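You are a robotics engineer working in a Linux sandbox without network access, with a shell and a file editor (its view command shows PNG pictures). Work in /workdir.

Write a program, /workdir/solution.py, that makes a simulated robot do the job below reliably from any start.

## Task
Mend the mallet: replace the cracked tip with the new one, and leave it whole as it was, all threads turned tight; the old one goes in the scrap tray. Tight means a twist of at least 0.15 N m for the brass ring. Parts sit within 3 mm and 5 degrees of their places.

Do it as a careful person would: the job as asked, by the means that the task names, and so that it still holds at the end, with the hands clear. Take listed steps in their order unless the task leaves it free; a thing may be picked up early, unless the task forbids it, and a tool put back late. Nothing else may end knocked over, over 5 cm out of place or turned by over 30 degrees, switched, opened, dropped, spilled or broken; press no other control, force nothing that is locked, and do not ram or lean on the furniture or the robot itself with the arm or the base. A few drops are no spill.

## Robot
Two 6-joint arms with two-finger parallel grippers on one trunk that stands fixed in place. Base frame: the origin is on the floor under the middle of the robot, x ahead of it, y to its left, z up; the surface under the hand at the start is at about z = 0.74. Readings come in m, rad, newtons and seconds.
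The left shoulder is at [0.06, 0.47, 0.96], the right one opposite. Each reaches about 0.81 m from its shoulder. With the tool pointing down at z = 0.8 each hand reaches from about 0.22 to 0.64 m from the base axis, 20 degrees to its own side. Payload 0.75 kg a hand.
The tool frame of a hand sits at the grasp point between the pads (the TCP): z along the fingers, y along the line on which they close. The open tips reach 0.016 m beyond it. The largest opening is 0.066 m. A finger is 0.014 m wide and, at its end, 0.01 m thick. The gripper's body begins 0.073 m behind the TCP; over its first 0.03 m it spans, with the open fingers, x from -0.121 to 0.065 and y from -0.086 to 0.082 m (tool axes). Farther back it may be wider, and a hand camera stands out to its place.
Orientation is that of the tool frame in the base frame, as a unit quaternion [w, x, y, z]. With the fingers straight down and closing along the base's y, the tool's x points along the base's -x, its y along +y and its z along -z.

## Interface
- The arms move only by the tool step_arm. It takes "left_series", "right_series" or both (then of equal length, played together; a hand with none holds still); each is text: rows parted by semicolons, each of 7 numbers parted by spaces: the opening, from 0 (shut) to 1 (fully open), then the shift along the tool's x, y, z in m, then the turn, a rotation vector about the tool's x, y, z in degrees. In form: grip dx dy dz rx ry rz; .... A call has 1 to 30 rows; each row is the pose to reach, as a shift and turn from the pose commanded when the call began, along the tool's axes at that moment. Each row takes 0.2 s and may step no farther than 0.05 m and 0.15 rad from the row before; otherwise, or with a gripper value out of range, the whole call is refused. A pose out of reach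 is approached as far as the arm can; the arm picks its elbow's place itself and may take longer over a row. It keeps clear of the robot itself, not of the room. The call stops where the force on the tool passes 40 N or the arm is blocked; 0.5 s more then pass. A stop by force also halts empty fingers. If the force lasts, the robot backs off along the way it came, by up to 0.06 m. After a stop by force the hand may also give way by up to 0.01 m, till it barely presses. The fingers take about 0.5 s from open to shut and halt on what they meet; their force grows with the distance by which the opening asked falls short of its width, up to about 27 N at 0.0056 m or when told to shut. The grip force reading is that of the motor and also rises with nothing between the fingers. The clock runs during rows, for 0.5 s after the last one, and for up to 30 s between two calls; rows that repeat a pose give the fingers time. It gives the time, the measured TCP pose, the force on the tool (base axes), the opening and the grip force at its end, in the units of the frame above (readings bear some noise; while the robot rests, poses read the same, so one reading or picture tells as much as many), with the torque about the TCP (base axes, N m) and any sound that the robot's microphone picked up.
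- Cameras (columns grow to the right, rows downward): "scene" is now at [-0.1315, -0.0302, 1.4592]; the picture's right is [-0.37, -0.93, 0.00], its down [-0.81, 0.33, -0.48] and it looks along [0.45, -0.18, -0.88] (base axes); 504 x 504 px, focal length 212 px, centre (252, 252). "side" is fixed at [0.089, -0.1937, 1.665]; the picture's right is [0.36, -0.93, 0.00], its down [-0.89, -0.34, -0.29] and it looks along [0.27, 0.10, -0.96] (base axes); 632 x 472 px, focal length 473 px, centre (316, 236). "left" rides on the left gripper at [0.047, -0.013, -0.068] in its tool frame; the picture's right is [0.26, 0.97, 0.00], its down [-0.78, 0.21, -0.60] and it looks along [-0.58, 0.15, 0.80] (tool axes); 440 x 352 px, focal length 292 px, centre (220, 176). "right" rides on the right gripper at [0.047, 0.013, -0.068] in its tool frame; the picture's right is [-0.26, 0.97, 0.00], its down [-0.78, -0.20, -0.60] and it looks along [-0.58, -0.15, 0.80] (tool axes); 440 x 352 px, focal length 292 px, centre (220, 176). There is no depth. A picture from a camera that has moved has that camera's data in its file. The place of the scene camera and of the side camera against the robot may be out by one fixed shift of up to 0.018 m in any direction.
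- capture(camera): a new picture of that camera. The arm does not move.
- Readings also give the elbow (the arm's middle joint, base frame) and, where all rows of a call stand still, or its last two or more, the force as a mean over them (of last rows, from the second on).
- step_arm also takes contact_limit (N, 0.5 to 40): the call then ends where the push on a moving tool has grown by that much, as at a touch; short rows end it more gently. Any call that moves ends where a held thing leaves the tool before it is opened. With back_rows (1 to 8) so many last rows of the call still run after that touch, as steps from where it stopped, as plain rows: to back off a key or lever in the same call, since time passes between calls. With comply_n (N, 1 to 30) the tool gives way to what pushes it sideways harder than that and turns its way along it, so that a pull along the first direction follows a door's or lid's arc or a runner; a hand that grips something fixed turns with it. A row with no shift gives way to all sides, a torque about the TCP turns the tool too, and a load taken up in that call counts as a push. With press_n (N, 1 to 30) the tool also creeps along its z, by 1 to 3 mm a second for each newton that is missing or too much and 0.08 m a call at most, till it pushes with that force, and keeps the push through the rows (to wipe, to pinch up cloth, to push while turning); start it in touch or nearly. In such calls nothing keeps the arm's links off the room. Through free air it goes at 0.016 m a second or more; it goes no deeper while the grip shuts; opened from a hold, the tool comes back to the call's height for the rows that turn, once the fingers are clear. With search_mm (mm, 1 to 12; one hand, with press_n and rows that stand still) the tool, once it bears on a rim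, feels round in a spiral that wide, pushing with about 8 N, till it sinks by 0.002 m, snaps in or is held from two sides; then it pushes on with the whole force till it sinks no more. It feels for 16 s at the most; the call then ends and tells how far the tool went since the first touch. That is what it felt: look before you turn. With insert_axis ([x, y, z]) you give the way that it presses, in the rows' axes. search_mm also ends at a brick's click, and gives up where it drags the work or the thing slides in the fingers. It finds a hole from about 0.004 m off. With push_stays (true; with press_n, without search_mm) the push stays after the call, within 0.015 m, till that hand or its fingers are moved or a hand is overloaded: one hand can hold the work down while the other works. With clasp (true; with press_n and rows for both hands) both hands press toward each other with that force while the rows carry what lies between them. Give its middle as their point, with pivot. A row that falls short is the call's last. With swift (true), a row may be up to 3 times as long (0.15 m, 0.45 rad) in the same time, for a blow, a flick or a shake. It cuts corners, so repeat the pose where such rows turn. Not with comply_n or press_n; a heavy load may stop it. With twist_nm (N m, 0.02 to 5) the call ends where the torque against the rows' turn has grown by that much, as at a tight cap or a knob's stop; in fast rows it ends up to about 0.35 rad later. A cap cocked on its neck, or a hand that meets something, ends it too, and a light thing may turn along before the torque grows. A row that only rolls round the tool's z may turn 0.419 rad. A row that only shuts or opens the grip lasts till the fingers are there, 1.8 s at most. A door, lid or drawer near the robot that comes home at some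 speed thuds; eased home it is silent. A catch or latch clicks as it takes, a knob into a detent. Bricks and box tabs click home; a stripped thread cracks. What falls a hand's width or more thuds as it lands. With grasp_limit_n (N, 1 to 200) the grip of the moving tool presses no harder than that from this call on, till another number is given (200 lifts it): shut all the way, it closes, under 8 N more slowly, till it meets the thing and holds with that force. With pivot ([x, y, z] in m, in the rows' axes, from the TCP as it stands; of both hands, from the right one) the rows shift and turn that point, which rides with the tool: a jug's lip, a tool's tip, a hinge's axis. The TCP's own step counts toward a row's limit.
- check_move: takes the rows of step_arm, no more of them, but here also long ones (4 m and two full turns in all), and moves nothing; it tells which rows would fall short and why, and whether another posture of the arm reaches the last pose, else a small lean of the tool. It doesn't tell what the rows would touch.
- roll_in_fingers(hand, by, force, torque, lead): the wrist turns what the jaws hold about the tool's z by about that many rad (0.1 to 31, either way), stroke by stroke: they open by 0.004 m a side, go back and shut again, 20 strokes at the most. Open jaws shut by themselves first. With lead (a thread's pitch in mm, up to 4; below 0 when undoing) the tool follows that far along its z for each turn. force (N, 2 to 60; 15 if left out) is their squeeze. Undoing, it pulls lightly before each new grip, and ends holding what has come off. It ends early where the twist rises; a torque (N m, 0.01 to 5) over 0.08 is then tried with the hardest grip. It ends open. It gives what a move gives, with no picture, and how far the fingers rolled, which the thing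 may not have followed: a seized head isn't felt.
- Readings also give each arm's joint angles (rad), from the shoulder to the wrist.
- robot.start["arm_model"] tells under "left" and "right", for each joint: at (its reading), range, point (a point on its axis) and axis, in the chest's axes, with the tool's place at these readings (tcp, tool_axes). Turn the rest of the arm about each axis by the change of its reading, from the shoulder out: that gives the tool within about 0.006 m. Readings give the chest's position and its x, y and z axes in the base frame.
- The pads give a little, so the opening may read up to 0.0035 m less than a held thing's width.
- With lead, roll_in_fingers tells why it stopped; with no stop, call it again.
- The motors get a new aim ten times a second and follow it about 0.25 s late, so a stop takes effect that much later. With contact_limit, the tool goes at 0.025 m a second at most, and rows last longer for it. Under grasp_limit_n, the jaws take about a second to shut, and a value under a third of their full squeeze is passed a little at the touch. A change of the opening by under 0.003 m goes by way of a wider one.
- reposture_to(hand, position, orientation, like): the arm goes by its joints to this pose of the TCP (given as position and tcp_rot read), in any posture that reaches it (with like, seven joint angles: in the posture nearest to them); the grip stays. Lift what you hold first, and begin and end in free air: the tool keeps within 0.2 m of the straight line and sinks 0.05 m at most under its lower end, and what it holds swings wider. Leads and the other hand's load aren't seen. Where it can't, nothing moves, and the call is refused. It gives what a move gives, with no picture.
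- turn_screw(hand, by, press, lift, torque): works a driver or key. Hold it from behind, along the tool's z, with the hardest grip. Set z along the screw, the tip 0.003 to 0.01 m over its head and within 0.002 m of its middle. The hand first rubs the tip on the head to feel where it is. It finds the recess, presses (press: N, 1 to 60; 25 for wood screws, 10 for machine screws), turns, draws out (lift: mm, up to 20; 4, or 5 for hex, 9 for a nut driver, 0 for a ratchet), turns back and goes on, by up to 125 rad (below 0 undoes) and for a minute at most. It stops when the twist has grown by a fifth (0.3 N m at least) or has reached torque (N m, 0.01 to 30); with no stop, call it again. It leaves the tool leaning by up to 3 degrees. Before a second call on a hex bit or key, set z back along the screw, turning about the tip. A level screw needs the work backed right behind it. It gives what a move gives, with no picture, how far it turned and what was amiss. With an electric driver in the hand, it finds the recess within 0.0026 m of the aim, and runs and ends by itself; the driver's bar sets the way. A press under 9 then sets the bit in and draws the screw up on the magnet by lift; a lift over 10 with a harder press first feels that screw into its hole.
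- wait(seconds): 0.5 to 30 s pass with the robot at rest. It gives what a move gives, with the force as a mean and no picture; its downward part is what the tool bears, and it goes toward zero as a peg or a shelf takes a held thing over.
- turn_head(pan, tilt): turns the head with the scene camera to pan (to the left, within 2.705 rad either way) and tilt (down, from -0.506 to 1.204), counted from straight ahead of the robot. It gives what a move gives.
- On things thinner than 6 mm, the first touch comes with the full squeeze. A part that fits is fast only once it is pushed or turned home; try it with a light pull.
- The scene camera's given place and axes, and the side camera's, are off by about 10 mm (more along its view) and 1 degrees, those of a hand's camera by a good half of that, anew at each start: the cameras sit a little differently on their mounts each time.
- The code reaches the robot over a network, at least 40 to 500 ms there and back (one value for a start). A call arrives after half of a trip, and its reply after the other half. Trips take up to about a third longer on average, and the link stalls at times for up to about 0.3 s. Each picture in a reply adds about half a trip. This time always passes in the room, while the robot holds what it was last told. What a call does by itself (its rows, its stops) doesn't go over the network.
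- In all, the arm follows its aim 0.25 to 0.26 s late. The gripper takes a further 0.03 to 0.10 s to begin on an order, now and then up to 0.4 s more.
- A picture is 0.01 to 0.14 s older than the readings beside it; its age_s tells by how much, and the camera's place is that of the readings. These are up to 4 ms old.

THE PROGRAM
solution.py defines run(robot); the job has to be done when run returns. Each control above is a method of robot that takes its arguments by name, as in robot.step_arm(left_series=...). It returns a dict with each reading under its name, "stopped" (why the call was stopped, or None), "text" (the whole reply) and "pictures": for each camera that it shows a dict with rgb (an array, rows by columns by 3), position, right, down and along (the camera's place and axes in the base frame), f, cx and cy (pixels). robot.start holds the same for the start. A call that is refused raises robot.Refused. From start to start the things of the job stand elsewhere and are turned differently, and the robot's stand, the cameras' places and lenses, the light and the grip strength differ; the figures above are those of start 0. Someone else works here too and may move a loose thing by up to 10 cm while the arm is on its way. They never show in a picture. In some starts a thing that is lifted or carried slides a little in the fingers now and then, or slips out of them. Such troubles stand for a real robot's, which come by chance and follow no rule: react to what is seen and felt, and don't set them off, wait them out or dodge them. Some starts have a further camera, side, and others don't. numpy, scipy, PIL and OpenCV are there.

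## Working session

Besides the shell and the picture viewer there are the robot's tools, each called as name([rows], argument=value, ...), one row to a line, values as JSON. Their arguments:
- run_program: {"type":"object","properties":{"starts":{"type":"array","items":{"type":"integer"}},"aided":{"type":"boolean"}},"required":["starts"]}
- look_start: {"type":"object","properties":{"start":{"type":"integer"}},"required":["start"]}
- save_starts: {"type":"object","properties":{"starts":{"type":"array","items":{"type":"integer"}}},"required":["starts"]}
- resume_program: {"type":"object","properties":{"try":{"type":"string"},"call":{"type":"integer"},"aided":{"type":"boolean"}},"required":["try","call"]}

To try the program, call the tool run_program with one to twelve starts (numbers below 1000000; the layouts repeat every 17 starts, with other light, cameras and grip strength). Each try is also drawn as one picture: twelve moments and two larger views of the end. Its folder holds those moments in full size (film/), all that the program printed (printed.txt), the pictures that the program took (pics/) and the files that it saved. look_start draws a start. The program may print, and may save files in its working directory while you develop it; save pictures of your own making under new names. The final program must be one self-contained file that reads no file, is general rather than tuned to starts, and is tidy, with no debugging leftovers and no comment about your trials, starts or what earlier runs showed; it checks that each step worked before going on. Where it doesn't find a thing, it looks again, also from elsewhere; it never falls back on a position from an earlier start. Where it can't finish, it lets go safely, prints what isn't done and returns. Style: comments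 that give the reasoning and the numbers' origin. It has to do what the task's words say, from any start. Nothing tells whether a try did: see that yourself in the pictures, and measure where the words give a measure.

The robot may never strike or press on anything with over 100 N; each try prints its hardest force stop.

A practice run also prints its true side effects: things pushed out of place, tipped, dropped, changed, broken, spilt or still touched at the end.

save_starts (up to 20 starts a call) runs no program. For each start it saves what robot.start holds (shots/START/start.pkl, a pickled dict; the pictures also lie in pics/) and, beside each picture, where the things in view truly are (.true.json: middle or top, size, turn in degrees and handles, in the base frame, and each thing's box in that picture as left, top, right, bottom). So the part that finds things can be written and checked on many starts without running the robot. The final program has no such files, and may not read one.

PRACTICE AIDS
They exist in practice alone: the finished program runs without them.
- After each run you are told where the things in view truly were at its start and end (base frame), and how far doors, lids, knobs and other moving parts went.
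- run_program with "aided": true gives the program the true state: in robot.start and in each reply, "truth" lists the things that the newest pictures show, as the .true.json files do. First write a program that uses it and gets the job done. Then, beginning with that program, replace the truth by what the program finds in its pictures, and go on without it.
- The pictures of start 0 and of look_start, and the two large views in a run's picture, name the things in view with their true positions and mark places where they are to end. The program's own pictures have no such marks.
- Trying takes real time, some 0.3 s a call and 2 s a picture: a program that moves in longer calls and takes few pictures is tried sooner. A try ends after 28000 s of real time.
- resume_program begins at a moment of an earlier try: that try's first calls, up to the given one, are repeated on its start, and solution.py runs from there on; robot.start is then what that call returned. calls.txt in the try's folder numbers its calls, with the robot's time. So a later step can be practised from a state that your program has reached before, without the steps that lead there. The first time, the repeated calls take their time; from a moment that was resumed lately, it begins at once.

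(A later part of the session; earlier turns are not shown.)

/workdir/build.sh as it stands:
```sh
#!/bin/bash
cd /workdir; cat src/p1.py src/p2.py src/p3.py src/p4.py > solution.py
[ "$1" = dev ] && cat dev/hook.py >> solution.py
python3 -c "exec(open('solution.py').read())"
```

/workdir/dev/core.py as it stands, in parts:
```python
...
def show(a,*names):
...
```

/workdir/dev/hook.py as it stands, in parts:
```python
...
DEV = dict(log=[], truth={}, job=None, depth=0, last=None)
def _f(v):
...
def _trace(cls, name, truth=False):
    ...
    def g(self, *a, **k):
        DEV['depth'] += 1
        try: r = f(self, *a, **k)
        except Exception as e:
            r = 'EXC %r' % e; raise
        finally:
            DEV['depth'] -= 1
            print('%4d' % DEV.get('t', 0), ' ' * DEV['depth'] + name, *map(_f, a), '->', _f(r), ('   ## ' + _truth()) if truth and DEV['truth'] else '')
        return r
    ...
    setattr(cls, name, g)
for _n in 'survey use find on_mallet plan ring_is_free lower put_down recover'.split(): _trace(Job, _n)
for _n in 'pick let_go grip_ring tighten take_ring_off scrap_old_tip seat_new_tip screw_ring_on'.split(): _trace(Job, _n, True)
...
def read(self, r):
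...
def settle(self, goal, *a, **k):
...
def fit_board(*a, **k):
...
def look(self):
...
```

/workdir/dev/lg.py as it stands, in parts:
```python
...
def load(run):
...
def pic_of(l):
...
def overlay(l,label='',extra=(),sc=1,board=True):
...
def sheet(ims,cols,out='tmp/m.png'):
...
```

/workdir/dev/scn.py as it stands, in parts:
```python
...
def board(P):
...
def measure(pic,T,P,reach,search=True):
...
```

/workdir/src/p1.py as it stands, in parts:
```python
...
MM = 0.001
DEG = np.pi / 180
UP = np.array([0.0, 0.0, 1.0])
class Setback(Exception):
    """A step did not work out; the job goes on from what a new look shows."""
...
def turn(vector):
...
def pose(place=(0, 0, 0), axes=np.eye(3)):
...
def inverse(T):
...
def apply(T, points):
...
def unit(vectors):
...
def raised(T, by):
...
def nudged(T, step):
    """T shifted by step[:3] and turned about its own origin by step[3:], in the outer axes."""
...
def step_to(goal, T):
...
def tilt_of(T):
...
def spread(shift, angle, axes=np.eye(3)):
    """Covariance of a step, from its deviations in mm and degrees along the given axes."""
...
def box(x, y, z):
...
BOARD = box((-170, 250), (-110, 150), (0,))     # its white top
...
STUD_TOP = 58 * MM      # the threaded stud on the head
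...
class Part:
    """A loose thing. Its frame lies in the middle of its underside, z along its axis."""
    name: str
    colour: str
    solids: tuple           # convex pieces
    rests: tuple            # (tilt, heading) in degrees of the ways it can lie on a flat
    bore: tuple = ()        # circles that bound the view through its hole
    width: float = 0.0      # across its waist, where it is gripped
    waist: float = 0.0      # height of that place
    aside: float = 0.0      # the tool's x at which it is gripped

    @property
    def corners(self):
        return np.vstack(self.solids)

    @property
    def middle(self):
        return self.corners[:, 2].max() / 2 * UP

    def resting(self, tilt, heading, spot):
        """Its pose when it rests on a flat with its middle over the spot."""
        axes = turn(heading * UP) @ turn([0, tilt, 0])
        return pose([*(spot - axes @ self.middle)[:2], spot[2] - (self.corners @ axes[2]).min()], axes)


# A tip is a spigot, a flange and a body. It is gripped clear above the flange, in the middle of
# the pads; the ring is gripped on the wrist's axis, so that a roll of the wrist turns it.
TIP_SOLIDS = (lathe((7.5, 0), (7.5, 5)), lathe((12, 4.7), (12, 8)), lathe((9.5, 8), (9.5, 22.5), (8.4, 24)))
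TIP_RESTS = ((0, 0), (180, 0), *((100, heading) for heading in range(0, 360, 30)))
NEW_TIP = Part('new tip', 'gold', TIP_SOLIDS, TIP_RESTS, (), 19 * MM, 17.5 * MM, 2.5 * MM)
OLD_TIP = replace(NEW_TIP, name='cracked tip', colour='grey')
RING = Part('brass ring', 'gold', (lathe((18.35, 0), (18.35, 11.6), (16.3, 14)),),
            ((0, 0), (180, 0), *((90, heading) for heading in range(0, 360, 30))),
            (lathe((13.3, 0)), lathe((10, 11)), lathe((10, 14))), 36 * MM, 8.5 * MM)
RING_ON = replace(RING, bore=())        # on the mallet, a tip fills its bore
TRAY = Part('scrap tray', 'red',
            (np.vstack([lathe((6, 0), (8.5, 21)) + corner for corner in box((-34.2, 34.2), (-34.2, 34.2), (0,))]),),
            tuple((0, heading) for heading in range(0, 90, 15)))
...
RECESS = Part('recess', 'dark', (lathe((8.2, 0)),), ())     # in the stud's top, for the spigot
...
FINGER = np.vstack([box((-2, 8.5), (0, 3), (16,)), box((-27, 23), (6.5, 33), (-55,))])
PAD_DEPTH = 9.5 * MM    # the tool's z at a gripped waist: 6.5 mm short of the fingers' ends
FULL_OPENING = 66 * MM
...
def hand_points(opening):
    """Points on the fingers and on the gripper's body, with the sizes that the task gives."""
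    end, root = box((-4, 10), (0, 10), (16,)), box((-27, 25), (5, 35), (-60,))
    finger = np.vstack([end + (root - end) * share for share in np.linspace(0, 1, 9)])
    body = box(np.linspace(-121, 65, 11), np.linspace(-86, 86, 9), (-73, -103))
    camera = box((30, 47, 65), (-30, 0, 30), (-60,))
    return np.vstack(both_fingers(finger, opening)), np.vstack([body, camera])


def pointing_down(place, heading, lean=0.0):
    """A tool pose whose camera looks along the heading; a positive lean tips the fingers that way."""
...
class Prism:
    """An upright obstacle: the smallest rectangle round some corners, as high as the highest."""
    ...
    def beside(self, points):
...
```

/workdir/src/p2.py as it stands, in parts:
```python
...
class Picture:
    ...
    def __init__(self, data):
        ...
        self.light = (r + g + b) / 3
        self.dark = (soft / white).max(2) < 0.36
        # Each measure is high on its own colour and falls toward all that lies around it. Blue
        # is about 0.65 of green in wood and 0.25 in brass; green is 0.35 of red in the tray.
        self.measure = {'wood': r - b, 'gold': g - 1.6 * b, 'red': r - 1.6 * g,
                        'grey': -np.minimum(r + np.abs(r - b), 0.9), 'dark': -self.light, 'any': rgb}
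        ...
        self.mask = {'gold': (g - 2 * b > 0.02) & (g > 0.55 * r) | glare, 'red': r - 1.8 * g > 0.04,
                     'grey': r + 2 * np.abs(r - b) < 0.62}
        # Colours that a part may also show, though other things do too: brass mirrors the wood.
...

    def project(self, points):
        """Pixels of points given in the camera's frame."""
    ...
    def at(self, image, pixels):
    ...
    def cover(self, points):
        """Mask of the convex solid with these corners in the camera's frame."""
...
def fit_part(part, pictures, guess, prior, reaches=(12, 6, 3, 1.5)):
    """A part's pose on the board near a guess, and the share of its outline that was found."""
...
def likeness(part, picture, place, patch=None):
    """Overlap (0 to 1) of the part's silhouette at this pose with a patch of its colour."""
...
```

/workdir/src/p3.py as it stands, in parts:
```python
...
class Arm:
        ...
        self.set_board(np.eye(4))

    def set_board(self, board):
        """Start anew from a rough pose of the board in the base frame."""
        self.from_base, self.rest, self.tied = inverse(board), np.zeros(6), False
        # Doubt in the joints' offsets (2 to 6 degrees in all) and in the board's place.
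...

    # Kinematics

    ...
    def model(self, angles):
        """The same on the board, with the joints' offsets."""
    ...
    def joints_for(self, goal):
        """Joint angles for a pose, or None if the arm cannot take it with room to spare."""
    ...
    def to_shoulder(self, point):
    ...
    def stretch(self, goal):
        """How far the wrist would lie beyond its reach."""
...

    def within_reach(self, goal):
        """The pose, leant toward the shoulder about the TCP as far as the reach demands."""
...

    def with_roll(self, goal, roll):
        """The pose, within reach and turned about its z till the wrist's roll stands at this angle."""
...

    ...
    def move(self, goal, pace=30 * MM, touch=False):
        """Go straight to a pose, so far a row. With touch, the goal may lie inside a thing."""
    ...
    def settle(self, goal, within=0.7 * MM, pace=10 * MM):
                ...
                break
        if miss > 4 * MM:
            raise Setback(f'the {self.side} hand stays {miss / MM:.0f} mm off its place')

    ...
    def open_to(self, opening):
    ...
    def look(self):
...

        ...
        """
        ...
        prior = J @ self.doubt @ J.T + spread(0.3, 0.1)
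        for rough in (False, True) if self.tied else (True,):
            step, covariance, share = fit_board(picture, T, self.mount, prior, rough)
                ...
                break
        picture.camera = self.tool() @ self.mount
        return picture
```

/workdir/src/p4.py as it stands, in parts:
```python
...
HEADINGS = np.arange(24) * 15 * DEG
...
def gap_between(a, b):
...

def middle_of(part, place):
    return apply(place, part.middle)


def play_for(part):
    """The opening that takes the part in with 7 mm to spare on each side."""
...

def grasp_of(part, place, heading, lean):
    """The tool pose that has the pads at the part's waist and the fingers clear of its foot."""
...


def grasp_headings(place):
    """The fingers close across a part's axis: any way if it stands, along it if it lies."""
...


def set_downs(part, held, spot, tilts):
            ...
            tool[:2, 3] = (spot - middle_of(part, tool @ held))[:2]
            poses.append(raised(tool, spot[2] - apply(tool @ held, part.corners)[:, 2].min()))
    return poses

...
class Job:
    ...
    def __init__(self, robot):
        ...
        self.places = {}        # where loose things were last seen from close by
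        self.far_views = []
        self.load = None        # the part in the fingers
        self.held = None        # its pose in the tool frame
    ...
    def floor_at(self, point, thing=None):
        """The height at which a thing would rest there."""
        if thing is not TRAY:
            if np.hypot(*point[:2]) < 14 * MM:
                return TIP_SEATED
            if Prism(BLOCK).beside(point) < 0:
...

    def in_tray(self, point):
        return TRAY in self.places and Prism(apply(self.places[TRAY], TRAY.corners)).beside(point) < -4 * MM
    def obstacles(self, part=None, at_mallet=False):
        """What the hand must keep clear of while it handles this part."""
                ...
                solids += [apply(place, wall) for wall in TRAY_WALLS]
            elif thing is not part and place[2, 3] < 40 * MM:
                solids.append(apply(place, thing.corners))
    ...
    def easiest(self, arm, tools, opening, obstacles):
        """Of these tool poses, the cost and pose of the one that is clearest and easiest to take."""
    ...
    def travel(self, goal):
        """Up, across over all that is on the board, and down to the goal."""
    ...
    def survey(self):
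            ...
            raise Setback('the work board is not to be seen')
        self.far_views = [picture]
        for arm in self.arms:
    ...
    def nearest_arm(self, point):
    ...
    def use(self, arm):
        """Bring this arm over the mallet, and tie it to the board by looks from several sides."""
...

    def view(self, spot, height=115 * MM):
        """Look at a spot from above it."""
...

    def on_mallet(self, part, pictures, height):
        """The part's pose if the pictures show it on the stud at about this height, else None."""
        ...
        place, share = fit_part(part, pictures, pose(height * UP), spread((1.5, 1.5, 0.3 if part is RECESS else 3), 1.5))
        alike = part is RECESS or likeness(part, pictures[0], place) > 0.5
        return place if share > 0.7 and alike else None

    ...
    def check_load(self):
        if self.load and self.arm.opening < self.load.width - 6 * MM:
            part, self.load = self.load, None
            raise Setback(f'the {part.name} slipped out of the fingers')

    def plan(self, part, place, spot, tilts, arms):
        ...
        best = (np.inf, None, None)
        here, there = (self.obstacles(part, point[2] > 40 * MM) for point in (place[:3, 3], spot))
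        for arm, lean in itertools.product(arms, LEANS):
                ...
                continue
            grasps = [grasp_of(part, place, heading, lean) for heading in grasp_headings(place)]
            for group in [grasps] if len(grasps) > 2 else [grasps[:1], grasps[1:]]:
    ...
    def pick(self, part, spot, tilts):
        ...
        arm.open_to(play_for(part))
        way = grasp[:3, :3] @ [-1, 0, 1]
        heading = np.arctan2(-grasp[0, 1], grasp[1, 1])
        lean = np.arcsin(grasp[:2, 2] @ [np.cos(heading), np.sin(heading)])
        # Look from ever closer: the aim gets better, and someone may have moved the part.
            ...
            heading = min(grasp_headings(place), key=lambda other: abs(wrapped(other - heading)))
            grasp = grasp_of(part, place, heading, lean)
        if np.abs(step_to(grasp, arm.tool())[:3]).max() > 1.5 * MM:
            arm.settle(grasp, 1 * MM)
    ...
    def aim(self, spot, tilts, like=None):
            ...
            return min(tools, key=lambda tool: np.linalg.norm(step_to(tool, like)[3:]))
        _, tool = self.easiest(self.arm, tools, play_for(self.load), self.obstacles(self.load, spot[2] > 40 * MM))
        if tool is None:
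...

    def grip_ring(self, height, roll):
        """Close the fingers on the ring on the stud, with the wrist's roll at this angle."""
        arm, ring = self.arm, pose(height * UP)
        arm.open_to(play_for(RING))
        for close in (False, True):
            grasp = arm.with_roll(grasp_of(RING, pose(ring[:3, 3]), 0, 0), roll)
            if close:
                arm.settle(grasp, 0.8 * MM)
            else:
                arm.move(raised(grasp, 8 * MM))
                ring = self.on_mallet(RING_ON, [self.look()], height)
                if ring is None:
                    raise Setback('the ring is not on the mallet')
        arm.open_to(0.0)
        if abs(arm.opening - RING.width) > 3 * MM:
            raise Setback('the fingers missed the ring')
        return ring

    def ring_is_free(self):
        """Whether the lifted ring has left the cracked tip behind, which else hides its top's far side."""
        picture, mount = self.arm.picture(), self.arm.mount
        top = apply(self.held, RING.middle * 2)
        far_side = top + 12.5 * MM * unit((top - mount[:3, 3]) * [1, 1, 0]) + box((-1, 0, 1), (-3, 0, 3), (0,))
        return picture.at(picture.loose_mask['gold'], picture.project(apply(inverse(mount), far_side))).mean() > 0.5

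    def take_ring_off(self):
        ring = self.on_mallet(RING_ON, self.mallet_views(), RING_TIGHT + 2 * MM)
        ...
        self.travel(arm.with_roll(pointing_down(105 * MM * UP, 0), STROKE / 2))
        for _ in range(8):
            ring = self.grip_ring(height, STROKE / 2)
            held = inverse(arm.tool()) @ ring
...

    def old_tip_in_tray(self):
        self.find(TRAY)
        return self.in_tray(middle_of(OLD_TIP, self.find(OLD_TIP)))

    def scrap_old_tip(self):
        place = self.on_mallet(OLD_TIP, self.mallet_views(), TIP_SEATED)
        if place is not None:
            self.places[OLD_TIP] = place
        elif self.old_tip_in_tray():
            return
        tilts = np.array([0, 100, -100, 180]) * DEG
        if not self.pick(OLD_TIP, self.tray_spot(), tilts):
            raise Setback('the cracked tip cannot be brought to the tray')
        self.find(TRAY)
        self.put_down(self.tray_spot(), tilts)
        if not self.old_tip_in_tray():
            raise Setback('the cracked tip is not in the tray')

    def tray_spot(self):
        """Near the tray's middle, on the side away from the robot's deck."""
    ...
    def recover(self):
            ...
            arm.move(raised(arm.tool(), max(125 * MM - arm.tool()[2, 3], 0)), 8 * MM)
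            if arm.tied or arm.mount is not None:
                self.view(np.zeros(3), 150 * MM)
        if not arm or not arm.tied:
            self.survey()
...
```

run_program(starts=[1], aided=true)

```text
start 1: the program ran to its end; ended at 377 s after 237 calls; force stops 0; side effects: mallet ring is still touched; picture: runs/020_start1/film.png
truly, at the start (base frame, m): tip middle [0.301, -0.074, 0.76], turned -17.0 degrees; brass ring middle [0.36, -0.08, 0.805], turned -90.0 degrees; cracked tip middle [0.36, -0.08, 0.813], turned -90.0 degrees; scrap tray top [0.434, -0.06, 0.752], turned 89.0 degrees; mallet middle [0.36, -0.167, 0.777], turned -90.0 degrees; mallet work board middle [0.38, -0.12, 0.765], turned -90.0 degrees; scrap tray middle [0.434, -0.06, 0.759], turned 89.0 degrees; mallet leaflet middle [0.722, -0.189, 0.873], turned -100.0 degrees; folded yellow t-shirt middle [0.37, -0.605, 0.771], turned -89.0 degrees; folded yellow t-shirt middle [0.38, -0.601, 0.75], turned -91.0 degrees; crumpled yellow t-shirt middle [0.638, -0.587, 0.773]
truly, at the end (base frame, m): tip middle [0.284, -0.013, 0.76], turned -16.0 degrees; brass ring middle [0.354, -0.084, 0.806], turned -89.0 degrees; cracked tip middle [0.354, -0.085, 0.814], turned -89.0 degrees; scrap tray top [0.432, -0.063, 0.752], turned 89.0 degrees; mallet middle [0.357, -0.171, 0.777], turned -89.0 degrees; scrap tray middle [0.432, -0.063, 0.759], turned 89.0 degrees; mallet work board middle [0.378, -0.123, 0.765], turned -90.0 degrees; black two-by-four brick middle [0.37, 0.479, 0.746], turned -88.0 degrees; black two-by-four brick middle [0.324, 0.514, 0.746], turned 88.0 degrees; black two-by-four brick middle [0.274, 0.512, 0.746], turned -90.0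 degrees; black two-by-four brick middle [0.376, 0.545, 0.746], turned 86.0 degrees; mallet leaflet middle [0.722, -0.189, 0.873], turned -100.0 degrees; black two-by-six brick middle [0.324, 0.591, 0.746], turned -91.0 degrees; black two-by-six brick middle [0.274, 0.588, 0.746], turned 92.0 degrees
50.5 EXP z 82 x 0.9 y 1.2 -> w 18.3
64.0 EXP z 82 x -3.3 y -0.6 -> w 18.5
81.7 EXP z 82 x -7.5 y 0.4 -> w 18.2
98.8 EXP z 82 x -8.9 y 1.1 -> w 18.2
108.7 EXP z 82 x -9.1 y -0.2 -> w 17.8
123.7 EXP z 82 x 5.6 y 0.7 -> w 18.2
133.5 EXP z 82 x 9.1 y -0.3 -> w 17.7
143.2 EXP z 82 x 10.7 y -0.5 -> w 0.0
155.0 EXP z 82 x 13.2 y -0.7 -> w 0.0
171.0 EXP z 82 x 14.9 y -0.7 -> w 0.1
182.1 EXP z 68 x 0.0 y -0.8 -> w 35.9
199.5 EXP z 68 x -5.6 y -0.6 -> w 35.8
208.0 EXP z 68 x -8.4 y -0.5 -> w 35.5
219.3 EXP z 68 x -12.4 y 0.0 -> w 34.9
233.2 EXP z 68 x 12.1 y 0.6 -> w 34.2
250.6 EXP z 68 x 15.5 y -0.4 -> w 17.6
270.4 EXP z 68 x 18.0 y -0.0 -> w 0.0
287.2 EXP z 63 x 0.6 y 0.3 -> w 35.8
295.9 EXP z 58 x -0.2 y 0.6 -> w 36.3
305.8 EXP z 58 x -8.8 y 0.1 -> w 35.4
317.1 EXP z 58 x -11.6 y 0.6 -> w 35.3
332.7 EXP z 58 x -15.0 y -0.2 -> w 32.3
345.1 EXP z 58 x 14.7 y -0.2 -> w 14.5
359.0 EXP z 58 x 17.7 y -0.2 -> w 13.1
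376.6 EXP z 58 x 21.1 y 0.3 -> w 0.1
```

```bash
cd /workdir; cat > tmp/c.py <<'E'
exec(open('dev/lg.py').read())
L=load('019_start106'); ims=[]
for i in (177,179,186):
    p=pic_of(L[i]); im=overlay(L[i],'#%d'%i,board=False); m=im.copy(); m[p.loose_mask['grey']]=(255,150,0); m[p.mask['grey']]=(0,255,0); m[p.hidden]=0
    ims.append(np.vstack([im,m]))
sheet(ims,3)
E
python3 tmp/c.py
```

```text
(no output)
```

View /workdir/tmp/m.png

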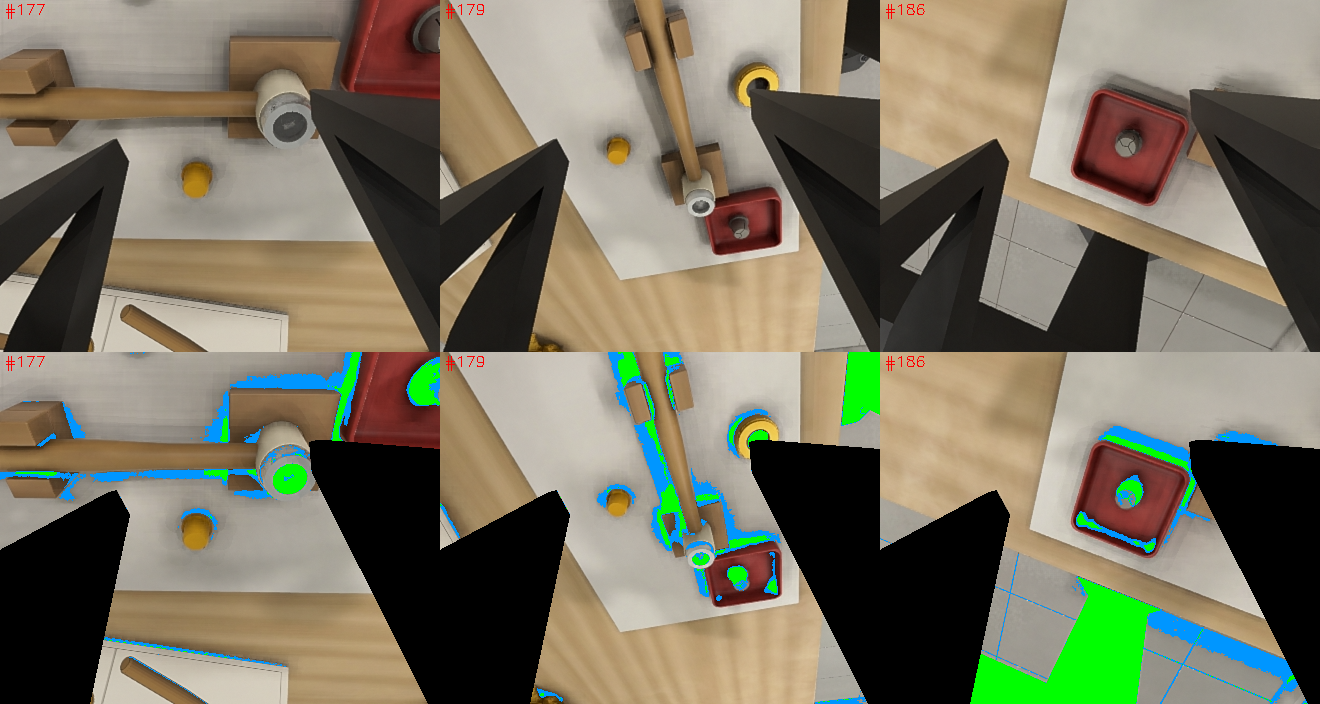

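```bash
cd /workdir; cat > tmp/ed.py <<'E'
def edit(path,*pairs):
    s=open(path).read()
    for old,new in pairs:
        if isinstance(old,tuple):
            a=s.index(old[0]); b=s.index(old[1],a+1) if old[1] else len(s); s=s[:a]+new+s[b:]
        else:
            assert s.count(old)==1,(s.count(old),old); s=s.replace(old,new)
    open(path,'w').write(s)
E
python3 - <<'E'
exec(open('/workdir/tmp/ed.py').read())
edit('src/p1.py',
("    aside: float = 0.0      # the tool's x at which it is gripped\n",""),
(("# A tip is a spigot","TIP_SOLIDS"),"""# A tip is a spigot, a flange and a body; the fingers end 3 mm above its flange. They cover the
# ring's whole height where there is room for that.
"""),
("19 * MM, 17.5 * MM, 2.5 * MM)","19 * MM, 17.5 * MM)"),
("36 * MM, 8.5 * MM)","36 * MM, 4.5 * MM)"),
("PAD_DEPTH = 9.5 * MM ","PAD_END = box((-7, 7), (0,), (16,))\nPAD_DEPTH = 9.5 * MM "),
("box((-4, 10), (0, 10), (16,))","box((-7, 9), (0, 10), (16,))"),
)
edit('src/p3.py',
(("        self.from_base, self.rest, self.tied","    # Kinematics"),'''        self.from_base, self.rest = inverse(board), np.zeros(6)
        self.doubt = np.diag(np.r_[np.array([1, 1, 1.5, 2, 2, 4]) * DEG, 0, 0, 5 * MM] ** 2)    # 2 to 6 degrees in all
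        self.loosen()

    def loosen(self):
        """Allow for a board that lies 25 mm and 2 degrees off: the waist's offset takes up its turn."""
        self.doubt += np.diag(np.r_[2 * DEG, np.zeros(5), 25 * MM, 25 * MM, 0] ** 2)
        self.rough, self.tied = True, False

'''),
(("    def within_reach(","    def with_roll("),'''    def within_reach(self, goal, ahead=0.0):
        """The pose, leant as far as the reach demands, about a point so far ahead of the TCP."""
        if self.stretch(goal) <= 0:
            return goal
        pivot, hand = goal @ pose(ahead * UP), self.hand_length + ahead
        way = self.to_shoulder(pivot[:3, 3])
        far = np.linalg.norm(way)
        allowed = np.arccos(min((far ** 2 + hand ** 2 - self.reach ** 2) / (2 * far * hand), 1))
        lean = np.arccos(-goal[:3, 2] @ way / far) - allowed
        return nudged(pivot, np.r_[0, 0, 0, lean * unit(np.cross(way, goal[:3, 2]))]) @ pose(-ahead * UP)

'''),
(("        for _ in range(8):\n            self.move(goal, pace)","        if miss > 4"),'''        for attempt in range(10):
            self.move(goal, pace)
            miss = np.abs((goal - self.tool())[:3, 3] * [1, 1, 0.6]).max()      # height matters less
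            if miss < within * (1 + 0.1 * attempt):
                break
'''),
(("        for rough in (False, True)","        picture.camera = self.tool()"),'''        step, covariance, share = fit_board(picture, T, self.mount, prior, self.rough)
        self.tied = share > 0.6
        if self.tied:
            gain = self.doubt @ J.T @ np.linalg.inv(prior)
            self.offsets += gain[:6] @ step
            self.from_base[:3, 3] += gain[6:] @ step
            self.doubt -= gain @ (prior - covariance) @ gain.T
            self.rest, self.rough = step_to(nudged(T, step), self.model(self.angles)[0]), False
'''),
)
edit('src/p4.py',
(("def grasp_of(","def grasp_headings("),'''def grasp_of(part, place, heading, lean, floor):
    """The tool pose that has the pads at the part's waist, and their ends clear of the floor."""
    tool, axis = pointing_down((0, 0, 0), heading, lean), place[:3, 2]
    tool[:3, 3] = apply(place, part.waist * UP) - apply(tool, PAD_DEPTH * UP)
    if tilt_of(place) < 135 * DEG:      # a leaning pad's corner reaches farther toward the part's foot
        lowest = ((apply(tool, PAD_END) - place[:3, 3]) @ axis).min()
        tool[:3, 3] += axis * (part.waist + PAD_DEPTH - PAD_END[0, 2] - lowest)
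    return raised(tool, max(floor + 1.5 * MM - apply(tool, PAD_END)[:, 2].min(), 0))


'''),
("""            poses.append(raised(tool, spot[2] - apply(tool @ held, part.corners)[:, 2].min()))
""","""            lowest = apply(tool @ held, part.corners)[:, 2].min()
            if not over_stud(spot):     # beside the stud, the fingers' ends have room below the part
                lowest = min(lowest, apply(tool, PAD_END)[:, 2].min())
            poses.append(raised(tool, spot[2] - lowest))
"""),
("def middle_of(part, place):","""def over_stud(point):
    return np.hypot(*point[:2]) < 14 * MM


def heading_of(tool):
    return np.arctan2(-tool[0, 1], tool[1, 1])


def middle_of(part, place):"""),
("            if np.hypot(*point[:2]) < 14 * MM:\n","            if over_stud(point):\n"),
("point[2] > 40 * MM) for point","over_stud(point)) for point"),
("self.obstacles(self.load, spot[2] > 40 * MM)","self.obstacles(self.load, over_stud(spot))"),
("elif thing is not part and place[2, 3] < 40 * MM:","elif thing is not part and not over_stud(place[:3, 3]):"),
(("    def view(","    def on_mallet("),'''    def view(self, spot, unlike=None):
        """Look at a spot from above it, if asked from another side than an earlier picture. May be None."""
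        near = self.nearest_arm(spot)
        if not self.load and np.linalg.norm(self.arm.to_shoulder(spot)) > max(0.76, np.linalg.norm(near.to_shoulder(spot))):
            self.use(near)
        headings = [heading for heading in HEADINGS
                    if unlike is None or unit(unlike.camera[:2, 2]) @ turn(heading * UP)[:2, 0] < 0.5]
        # From 14 cm up, a spot 2 cm ahead shows clear of the fingers. What lies off the board is
        # looked at from farther back, to keep the hand away from whatever stands there.
        ahead = 20 * MM + np.clip(Prism(BOARD).beside(spot), 0, 80 * MM)
        tools = [self.arm.within_reach(pointing_down([*spot[:2], 0.14], heading) @ pose([ahead, 0, 0]), 0.14) for heading in headings]
        _, tool = self.easiest(self.arm, tools, FULL_OPENING, self.obstacles())
        if tool is None:
            return None
        self.travel(tool)
        return self.look()

    def sightings(self, part, picture):
        """(score, pose) of what may be the part, leaving out the other parts and the stud's dark recess."""
        others = [middle_of(other, place) for other, place in self.places.items() if other not in (part, TRAY) and part is not TRAY]
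        others += [STUD_TOP * UP] * (part is OLD_TIP)

        def taken(point):
            return any(np.linalg.norm(unit(point - picture.camera[:3, 3]) - unit(other - picture.camera[:3, 3]))
                       < 14 * MM / np.linalg.norm(other - picture.camera[:3, 3]) for other in others)

        return [(score, place) for score, place in sightings(part, picture, lambda point: self.floor_at(point, part))
                if score > 0.3 and not taken(middle_of(part, place))]

    def leads(self, part):
        """Spots at which the part may be: where it was, then what wider and wider views show."""
        def glimpses(picture):
            seen = [(score, middle_of(part, place)) for score, place in self.sightings(part, picture)]
            seen.sort(key=lambda entry: 4 * max(Prism(BOARD).beside(entry[1]), 0) - entry[0])
            return [spot for _, spot in seen[:2]]

        if part in self.places:
            yield middle_of(part, self.places.pop(part))
        elif part in (TRAY, NEW_TIP):
            yield from glimpses(self.far_view)[:1]
        for x, heading in itertools.product((0.0, 0.14, -0.08), HEADINGS[::4]):
            tool = self.arm.within_reach(pointing_down([x, 0, 0.19], heading))
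            if self.arm.joints_for(tool) is not None:
                self.travel(tool)
                yield from glimpses(self.look())

    def confirm(self, part, spot):
        """The part's pose if one pose near the spot explains the views from two sides, else None."""
        pictures, guesses = [], []
        for _ in range(2):
            picture = self.view(spot, *pictures)
            seen = self.sightings(part, picture) if picture else []
            if seen:
                guesses.append(max(seen, key=lambda entry: entry[0] - 2 * gap_between(middle_of(part, entry[1]), spot))[1])
                spot = middle_of(part, guesses[-1])
            if not guesses:
                return None
            pictures += [picture] * bool(picture)
        fits = [fit_part(part, pictures, guess, spread((5, 5, 2), (5, 5, 10))) for guess in guesses]
        scores = [np.sqrt(share) * min(likeness(part, picture, place) for picture in pictures) for place, share in fits]
        self.scores = scores
        return fits[np.argmax(scores)][0] if max(scores) > 0.6 else None

    def find(self, part):
        """The part's pose on the board."""
        if not self.load:
            self.arm.open_to(FULL_OPENING)
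        refuted = []
        for spot in self.leads(part):
            if sum(gap_between(spot, other) < 15 * MM for other in refuted) < 2:
                place = self.confirm(part, spot)
                if place is not None:
                    self.places[part] = place
                    return place
                refuted.append(spot)
        raise Setback(f'the {part.name} is not to be found')

'''),
("        alike = part is RECESS or likeness(part, pictures[0], place) > 0.5\n        return place if share > 0.7 and alike else None",
 "        alike = 1.0 if part is RECESS else max(likeness(part, picture, place) for picture in pictures)\n        self.scores = [share, alike]\n        return place if share > 0.62 and alike > 0.45 else None"),
("        self.far_views = []\n","        self.far_view = None    # the picture that showed it\n"),
("self.far_views = [picture]","self.far_view = picture"),
("grasp_of(part, place, heading, lean) for heading","grasp_of(part, place, heading, lean, self.floor_under(part, place)) for heading"),
("grasp = grasp_of(part, place, heading, lean)\n","grasp = grasp_of(part, place, heading, lean, self.floor_under(part, place))\n"),
("    def in_tray(",'''    def floor_under(self, part, place):
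        """How low the fingers may go beside a part: on the stud, down to the handle."""
        return 40 * MM if over_stud(place[:3, 3]) else apply(place, part.corners)[:, 2].min()

    def in_tray('''),
("""        way = grasp[:3, :3] @ [-1, 0, 1]
        heading = np.arctan2(-grasp[0, 1], grasp[1, 1])
""","""        heading = heading_of(grasp)
"""),
(("    def grip_ring(","    def take_ring_off("),'''    def grip_ring(self, height, roll):
        """Close the fingers on the ring on the stud, with the wrist's roll at this angle. Returns its pose."""
        def grasp(ring):
            return self.arm.with_roll(grasp_of(RING, pose(ring[:3, 3]), 0, 0, 0), roll)

        self.arm.open_to(play_for(RING))
        self.arm.move(raised(grasp(pose(height * UP)), 10 * MM))
        ring, share = fit_part(RING_ON, [self.look()], pose(height * UP), spread(1.5, 1.5))
        if share < 0.45 or not self.arm.tied:
            raise Setback('the ring is not where it was')
        self.arm.settle(grasp(ring), 0.8 * MM)
        self.arm.open_to(0.0)
        if abs(self.arm.opening - RING.width) > 3 * MM:
            raise Setback('the fingers missed the ring')
        return ring

    def ring_is_free(self):
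        """Whether the lifted ring has left the cracked tip behind, which else hides its top's far side."""
        picture, mount = self.arm.picture(), self.arm.mount
        top = apply(self.held, RING.middle * 2)
        far_side = top + 13 * MM * unit((top - mount[:3, 3]) * [1, 1, 0]) + box((-1, 0, 1), (-3, 0, 3), (0,))
        return picture.at(picture.loose_mask['grey'], picture.project(apply(inverse(mount), far_side))).mean() < 0.5

'''),
(("    def old_tip_in_tray(","    def scrap_old_tip("),'''    def old_tip_in_tray(self):
        """Whether a patch that is not red, of a third of a tip's size or more, shows inside the tray."""
        tray = self.find(TRAY)
        picture = self.look()
        inside = picture.cover(apply(inverse(picture.camera) @ tray, box((-33, 33), (-33, 33), (4, 16))))
        patch = inside & picture.measure['drab'] & ~picture.hidden
        area = (20 * MM * picture.f / np.linalg.norm(tray[:3, 3] - picture.camera[:3, 3])) ** 2
        self.scores = [patch.sum() / area]
        return patch.sum() > area / 3

'''),
("""        elif self.old_tip_in_tray():
            return
""","""        elif self.old_tip_in_tray():
            return
        else:
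            self.find(OLD_TIP)
"""),
("""        if not self.old_tip_in_tray():
            raise Setback('the cracked tip is not in the tray')
""","""        if not self.old_tip_in_tray():
            raise Setback('the cracked tip is not in the tray')
        del self.places[OLD_TIP]
"""),
("""            if arm.tied or arm.mount is not None:
                self.view(np.zeros(3), 150 * MM)
""","""            if arm.mount is not None and self.view(np.zeros(3)) and not arm.tied:
                arm.loosen()
                self.look()
"""),
("            part, self.load = self.load, None\n","            part, self.load = self.load, None\n            self.places[part] = self.arm.tool() @ self.held\n"),
)
edit('src/p4.py',("picture.measure['drab']","picture.mask['drab']"))
edit('src/p2.py',("'grey': r + 2 * np.abs(r - b) < 0.62}","'grey': r + 2 * np.abs(r - b) < 0.62, 'drab': (b > 0.7 * r) & (r < 0.8)}"))
edit('dev/hook.py',("on_mallet plan","on_mallet confirm old_tip_in_tray plan"),
("'->', _f(r), (","'->', _f(r), _f(self.scores) if name in ('on_mallet','confirm','old_tip_in_tray') and hasattr(self,'scores') else '', ("),
("        DEV['depth'] += 1\n","        DEV['depth'] += 1; self.scores = []\n"))
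E
./build.sh dev
```

```text
(no output)
```

run_program(starts=[101,106,108,117,111,113], aided=true)

```text
start 101: the program ran to its end; ended at 602 s after 303 calls; force stops 0; side effects: none; picture: runs/021_start101/film.png
truly, at the start (base frame, m): tip middle [0.47, -0.037, 0.76], turned 42.0 degrees; brass ring middle [0.41, 0.02, 0.805], turned -90.0 degrees; cracked tip middle [0.41, 0.02, 0.813], turned -90.0 degrees; scrap tray top [0.486, 0.075, 0.752], turned 93.0 degrees; mallet middle [0.41, -0.067, 0.777], turned -90.0 degrees; mallet work board middle [0.43, -0.02, 0.765], turned -90.0 degrees; scrap tray middle [0.486, 0.075, 0.759], turned 93.0 degrees; mallet leaflet middle [0.752, -0.059, 0.873], turned -93.0 degrees
truly, at the end (base frame, m): tip middle [0.41, 0.021, 0.813], turned 29.0 degrees; brass ring middle [0.41, 0.021, 0.805], turned 14.0 degrees; cracked tip middle [0.496, 0.085, 0.764], turned 143.0 degrees; scrap tray top [0.486, 0.076, 0.752], turned 92.0 degrees; folded yellow t-shirt middle [0.42, -0.505, 0.771], turned -89.0 degrees; folded yellow t-shirt middle [0.43, -0.5, 0.75], turned -91.0 degrees; black two-by-four brick middle [0.42, 0.579, 0.746], turned -88.0 degrees; black two-by-four brick middle [0.323, 0.612, 0.746], turned -90.0 degrees; black two-by-four brick middle [0.374, 0.614, 0.746], turned 88.0 degrees; black two-by-four brick middle [0.425, 0.645, 0.746], turned 86.0 degrees; black two-by-six brick middle [0.324, 0.688, 0.746], turned 92.0 degrees; black two-by-six brick middle [0.374, 0.691, 0.746], turned -91.0 degrees
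592.4 The ring is tight, at a twist of 0.47 N m.
601.4 The mallet is mended.

start 106: the program ran to its end; ended at 553 s after 291 calls; force stops 0; side effects: none; picture: runs/021_start106/film.png
truly, at the start (base frame, m): tip middle [0.528, -0.083, 0.76], turned 28.0 degrees; brass ring middle [0.46, -0.03, 0.805], turned -90.0 degrees; cracked tip middle [0.46, -0.03, 0.813], turned -90.0 degrees; scrap tray top [0.419, 0.051, 0.752], turned 89.0 degrees; scrap tray middle [0.419, 0.051, 0.759], turned 89.0 degrees; mallet middle [0.46, -0.117, 0.777], turned -90.0 degrees; mallet work board middle [0.48, -0.07, 0.765], turned -90.0 degrees
truly, at the end (base frame, m): tip middle [0.457, -0.034, 0.813], turned 15.0 degrees; brass ring middle [0.457, -0.034, 0.805], turned -71.0 degrees; cracked tip middle [0.417, 0.049, 0.764], turned -104.0 degrees; scrap tray top [0.415, 0.047, 0.752], turned 90.0 degrees; folded yellow t-shirt middle [0.47, -0.555, 0.771], turned -89.0 degrees; black two-by-four brick middle [0.374, 0.562, 0.746], turned -90.0 degrees; folded yellow t-shirt middle [0.48, -0.551, 0.75], turned -91.0 degrees; black two-by-six brick middle [0.374, 0.638, 0.746], turned 92.0 degrees; black two-by-six brick middle [0.424, 0.641, 0.746], turned -91.0 degrees; mallet middle [0.458, -0.121, 0.777], turned -89.0 degrees
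119.8 Setback: the ring is not where it was.
546.3 The ring is tight, at a twist of 0.51 N m.
552.5 The mallet is mended.

start 108: the program ran to its end; ended at 705 s after 368 calls; force stops 0; side effects: mallet body was pushed out of place; picture: runs/021_start108/film.png
truly, at the start (base frame, m): tip middle [0.32, 0.079, 0.76], turned 15.0 degrees; brass ring middle [0.276, 0.233, 0.805], turned -45.0 degrees; cracked tip middle [0.276, 0.233, 0.813], turned -45.0 degrees; scrap tray top [0.226, 0.315, 0.752], turned -128.0 degrees; mallet leaflet middle [0.506, 0.465, 0.873], turned -53.0 degrees; scrap tray middle [0.226, 0.315, 0.759], turned -128.0 degrees; mallet middle [0.337, 0.172, 0.777], turned -45.0 degrees; mallet work board middle [0.318, 0.219, 0.765], turned -45.0 degrees; crumpled yellow t-shirt middle [0.328, 0.789, 0.767]
truly, at the end (base frame, m): tip middle [0.344, 0.291, 0.814], turned -82.0 degrees; brass ring middle [0.344, 0.292, 0.811], turned 1.0 degrees; cracked tip middle [0.23, 0.314, 0.764], turned 35.0 degrees; scrap tray top [0.226, 0.315, 0.752], turned -128.0 degrees; mallet leaflet middle [0.506, 0.465, 0.873], turned -53.0 degrees; scrap tray middle [0.226, 0.315, 0.759], turned -128.0 degrees; mallet middle [0.401, 0.233, 0.768], turned -47.0 degrees; mallet work board middle [0.318, 0.219, 0.765], turned -45.0 degrees
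208.8 Setback: the cracked tip is not where it was.
407.3 Setback: the new tip is not where it was.
558.5 Setback: the ring does not go over the tip.
600.8 Setback: the new tip is not on the mallet.
625.7 Setback: the new tip is not on the mallet.
650.4 Setback: the new tip is not on the mallet.
675.2 Setback: the new tip is not on the mallet.
700.1 Setback: the new tip is not on the mallet.
705.1 Not done: screw ring on.

start 117: the program ran to its end; ended at 524 s after 279 calls; force stops 0; side effects: none; picture: runs/021_start117/film.png
truly, at the start (base frame, m): tip middle [0.272, -0.032, 0.751], turned -97.0 degrees; brass ring middle [0.41, 0.02, 0.805], turned -90.0 degrees; cracked tip middle [0.41, 0.02, 0.813], turned -90.0 degrees; scrap tray top [0.453, 0.104, 0.752], turned -19.0 degrees; scrap tray middle [0.453, 0.104, 0.759], turned -19.0 degrees; mallet middle [0.41, -0.067, 0.777], turned -90.0 degrees; mallet work board middle [0.43, -0.02, 0.765], turned -90.0 degrees
truly, at the end (base frame, m): tip middle [0.408, 0.022, 0.813], turned 47.0 degrees; brass ring middle [0.408, 0.022, 0.805], turned -61.0 degrees; cracked tip middle [0.453, 0.104, 0.764], turned -20.0 degrees; scrap tray top [0.452, 0.106, 0.752], turned -19.0 degrees; folded yellow t-shirt middle [0.42, -0.505, 0.771], turned -89.0 degrees; folded yellow t-shirt middle [0.43, -0.501, 0.75], turned -91.0 degrees; black two-by-four brick middle [0.42, 0.579, 0.746], turned -88.0 degrees; black two-by-four brick middle [0.324, 0.612, 0.746], turned -90.0 degrees; black two-by-four brick middle [0.374, 0.614, 0.746], turned 88.0 degrees; black two-by-four brick middle [0.426, 0.645, 0.746], turned 86.0 degrees; black two-by-six brick middle [0.324, 0.688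, 0.746], turned 92.0 degrees; black two-by-six brick middle [0.374, 0.691, 0.746], turned -91.0 degrees; scrap tray middle [0.452, 0.106, 0.759], turned -19.0 degrees
517.5 The ring is tight, at a twist of 0.50 N m.
524.0 The mallet is mended.

start 111: the program ran to its end; ended at 545 s after 284 calls; force stops 0; side effects: none; picture: runs/021_start111/film.png
truly, at the start (base frame, m): tip middle [0.302, -0.046, 0.76], turned -59.0 degrees; brass ring middle [0.41, 0.02, 0.805], turned -90.0 degrees; cracked tip middle [0.41, 0.02, 0.813], turned -90.0 degrees; scrap tray top [0.39, 0.13, 0.752], turned -90.0 degrees; mallet middle [0.41, -0.067, 0.777], turned -90.0 degrees; mallet work board middle [0.43, -0.02, 0.765], turned -90.0 degrees; scrap tray middle [0.39, 0.13, 0.759], turned -90.0 degrees; folded yellow t-shirt middle [0.42, -0.505, 0.771], turned -89.0 degrees; folded yellow t-shirt middle [0.43, -0.5, 0.75], turned -91.0 degrees; mallet leaflet middle [0.727, 0.035, 0.873], turned -88.0 degrees
truly, at the end (base frame, m): tip middle [0.411, 0.019, 0.813], turned -101.0 degrees; brass ring middle [0.411, 0.02, 0.805], turned -74.0 degrees; cracked tip middle [0.397, 0.128, 0.764], turned -42.0 degrees; scrap tray top [0.39, 0.129, 0.752], turned -90.0 degrees; folded yellow t-shirt middle [0.42, -0.505, 0.771], turned -89.0 degrees; folded yellow t-shirt middle [0.43, -0.5, 0.75], turned -91.0 degrees; black two-by-four brick middle [0.42, 0.579, 0.746], turned -88.0 degrees; black two-by-four brick middle [0.323, 0.612, 0.746], turned -90.0 degrees; black two-by-four brick middle [0.374, 0.614, 0.746], turned 88.0 degrees; scrap tray middle [0.39, 0.129, 0.759], turned -90.0 degrees; black two-by-four brick middle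 [0.425, 0.645, 0.746], turned 86.0 degrees; black two-by-six brick middle [0.324, 0.688, 0.746], turned 92.0 degrees; black two-by-six brick middle [0.374, 0.691, 0.746], turned -91.0 degrees
537.4 The ring is tight, at a twist of 0.54 N m.
544.9 The mallet is mended.

start 113: the program ran to its end; ended at 571 s after 305 calls; force stops 0; side effects: none; picture: runs/021_start113/film.png
truly, at the start (base frame, m): tip middle [0.359, -0.108, 0.76], turned 99.0 degrees; brass ring middle [0.46, -0.03, 0.805], turned -90.0 degrees; cracked tip middle [0.46, -0.03, 0.813], turned -90.0 degrees; scrap tray top [0.487, 0.065, 0.752], turned 135.0 degrees; scrap tray middle [0.487, 0.065, 0.759], turned 135.0 degrees; mallet middle [0.46, -0.117, 0.777], turned -90.0 degrees; mallet work board middle [0.48, -0.07, 0.765], turned -90.0 degrees; folded yellow t-shirt middle [0.47, -0.555, 0.771], turned -89.0 degrees; folded yellow t-shirt middle [0.48, -0.551, 0.75], turned -91.0 degrees
truly, at the end (base frame, m): tip middle [0.46, -0.029, 0.813], turned 78.0 degrees; brass ring middle [0.46, -0.029, 0.805], turned -46.0 degrees; cracked tip middle [0.491, 0.06, 0.764], turned -33.0 degrees; scrap tray top [0.487, 0.065, 0.752], turned 135.0 degrees; black two-by-four brick middle [0.374, 0.562, 0.746], turned -90.0 degrees; folded yellow t-shirt middle [0.47, -0.555, 0.771], turned -89.0 degrees; black two-by-four brick middle [0.424, 0.564, 0.746], turned 88.0 degrees; black two-by-four brick middle [0.47, 0.529, 0.746], turned -88.0 degrees; folded yellow t-shirt middle [0.48, -0.551, 0.75], turned -91.0 degrees; black two-by-six brick middle [0.374, 0.638, 0.746], turned 92.0 degrees; black two-by-four brick middle [0.476, 0.595, 0.746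], turned 86.0 degrees; black two-by-six brick middle [0.424, 0.641, 0.746], turned -91.0 degrees; yellow two-by-two brick middle [0.473, 0.653, 0.746], turned 95.0 degrees; mallet middle [0.46, -0.116, 0.777], turned -90.0 degrees
564.8 The ring is tight, at a twist of 0.47 N m.
571.1 The mallet is mended.
```

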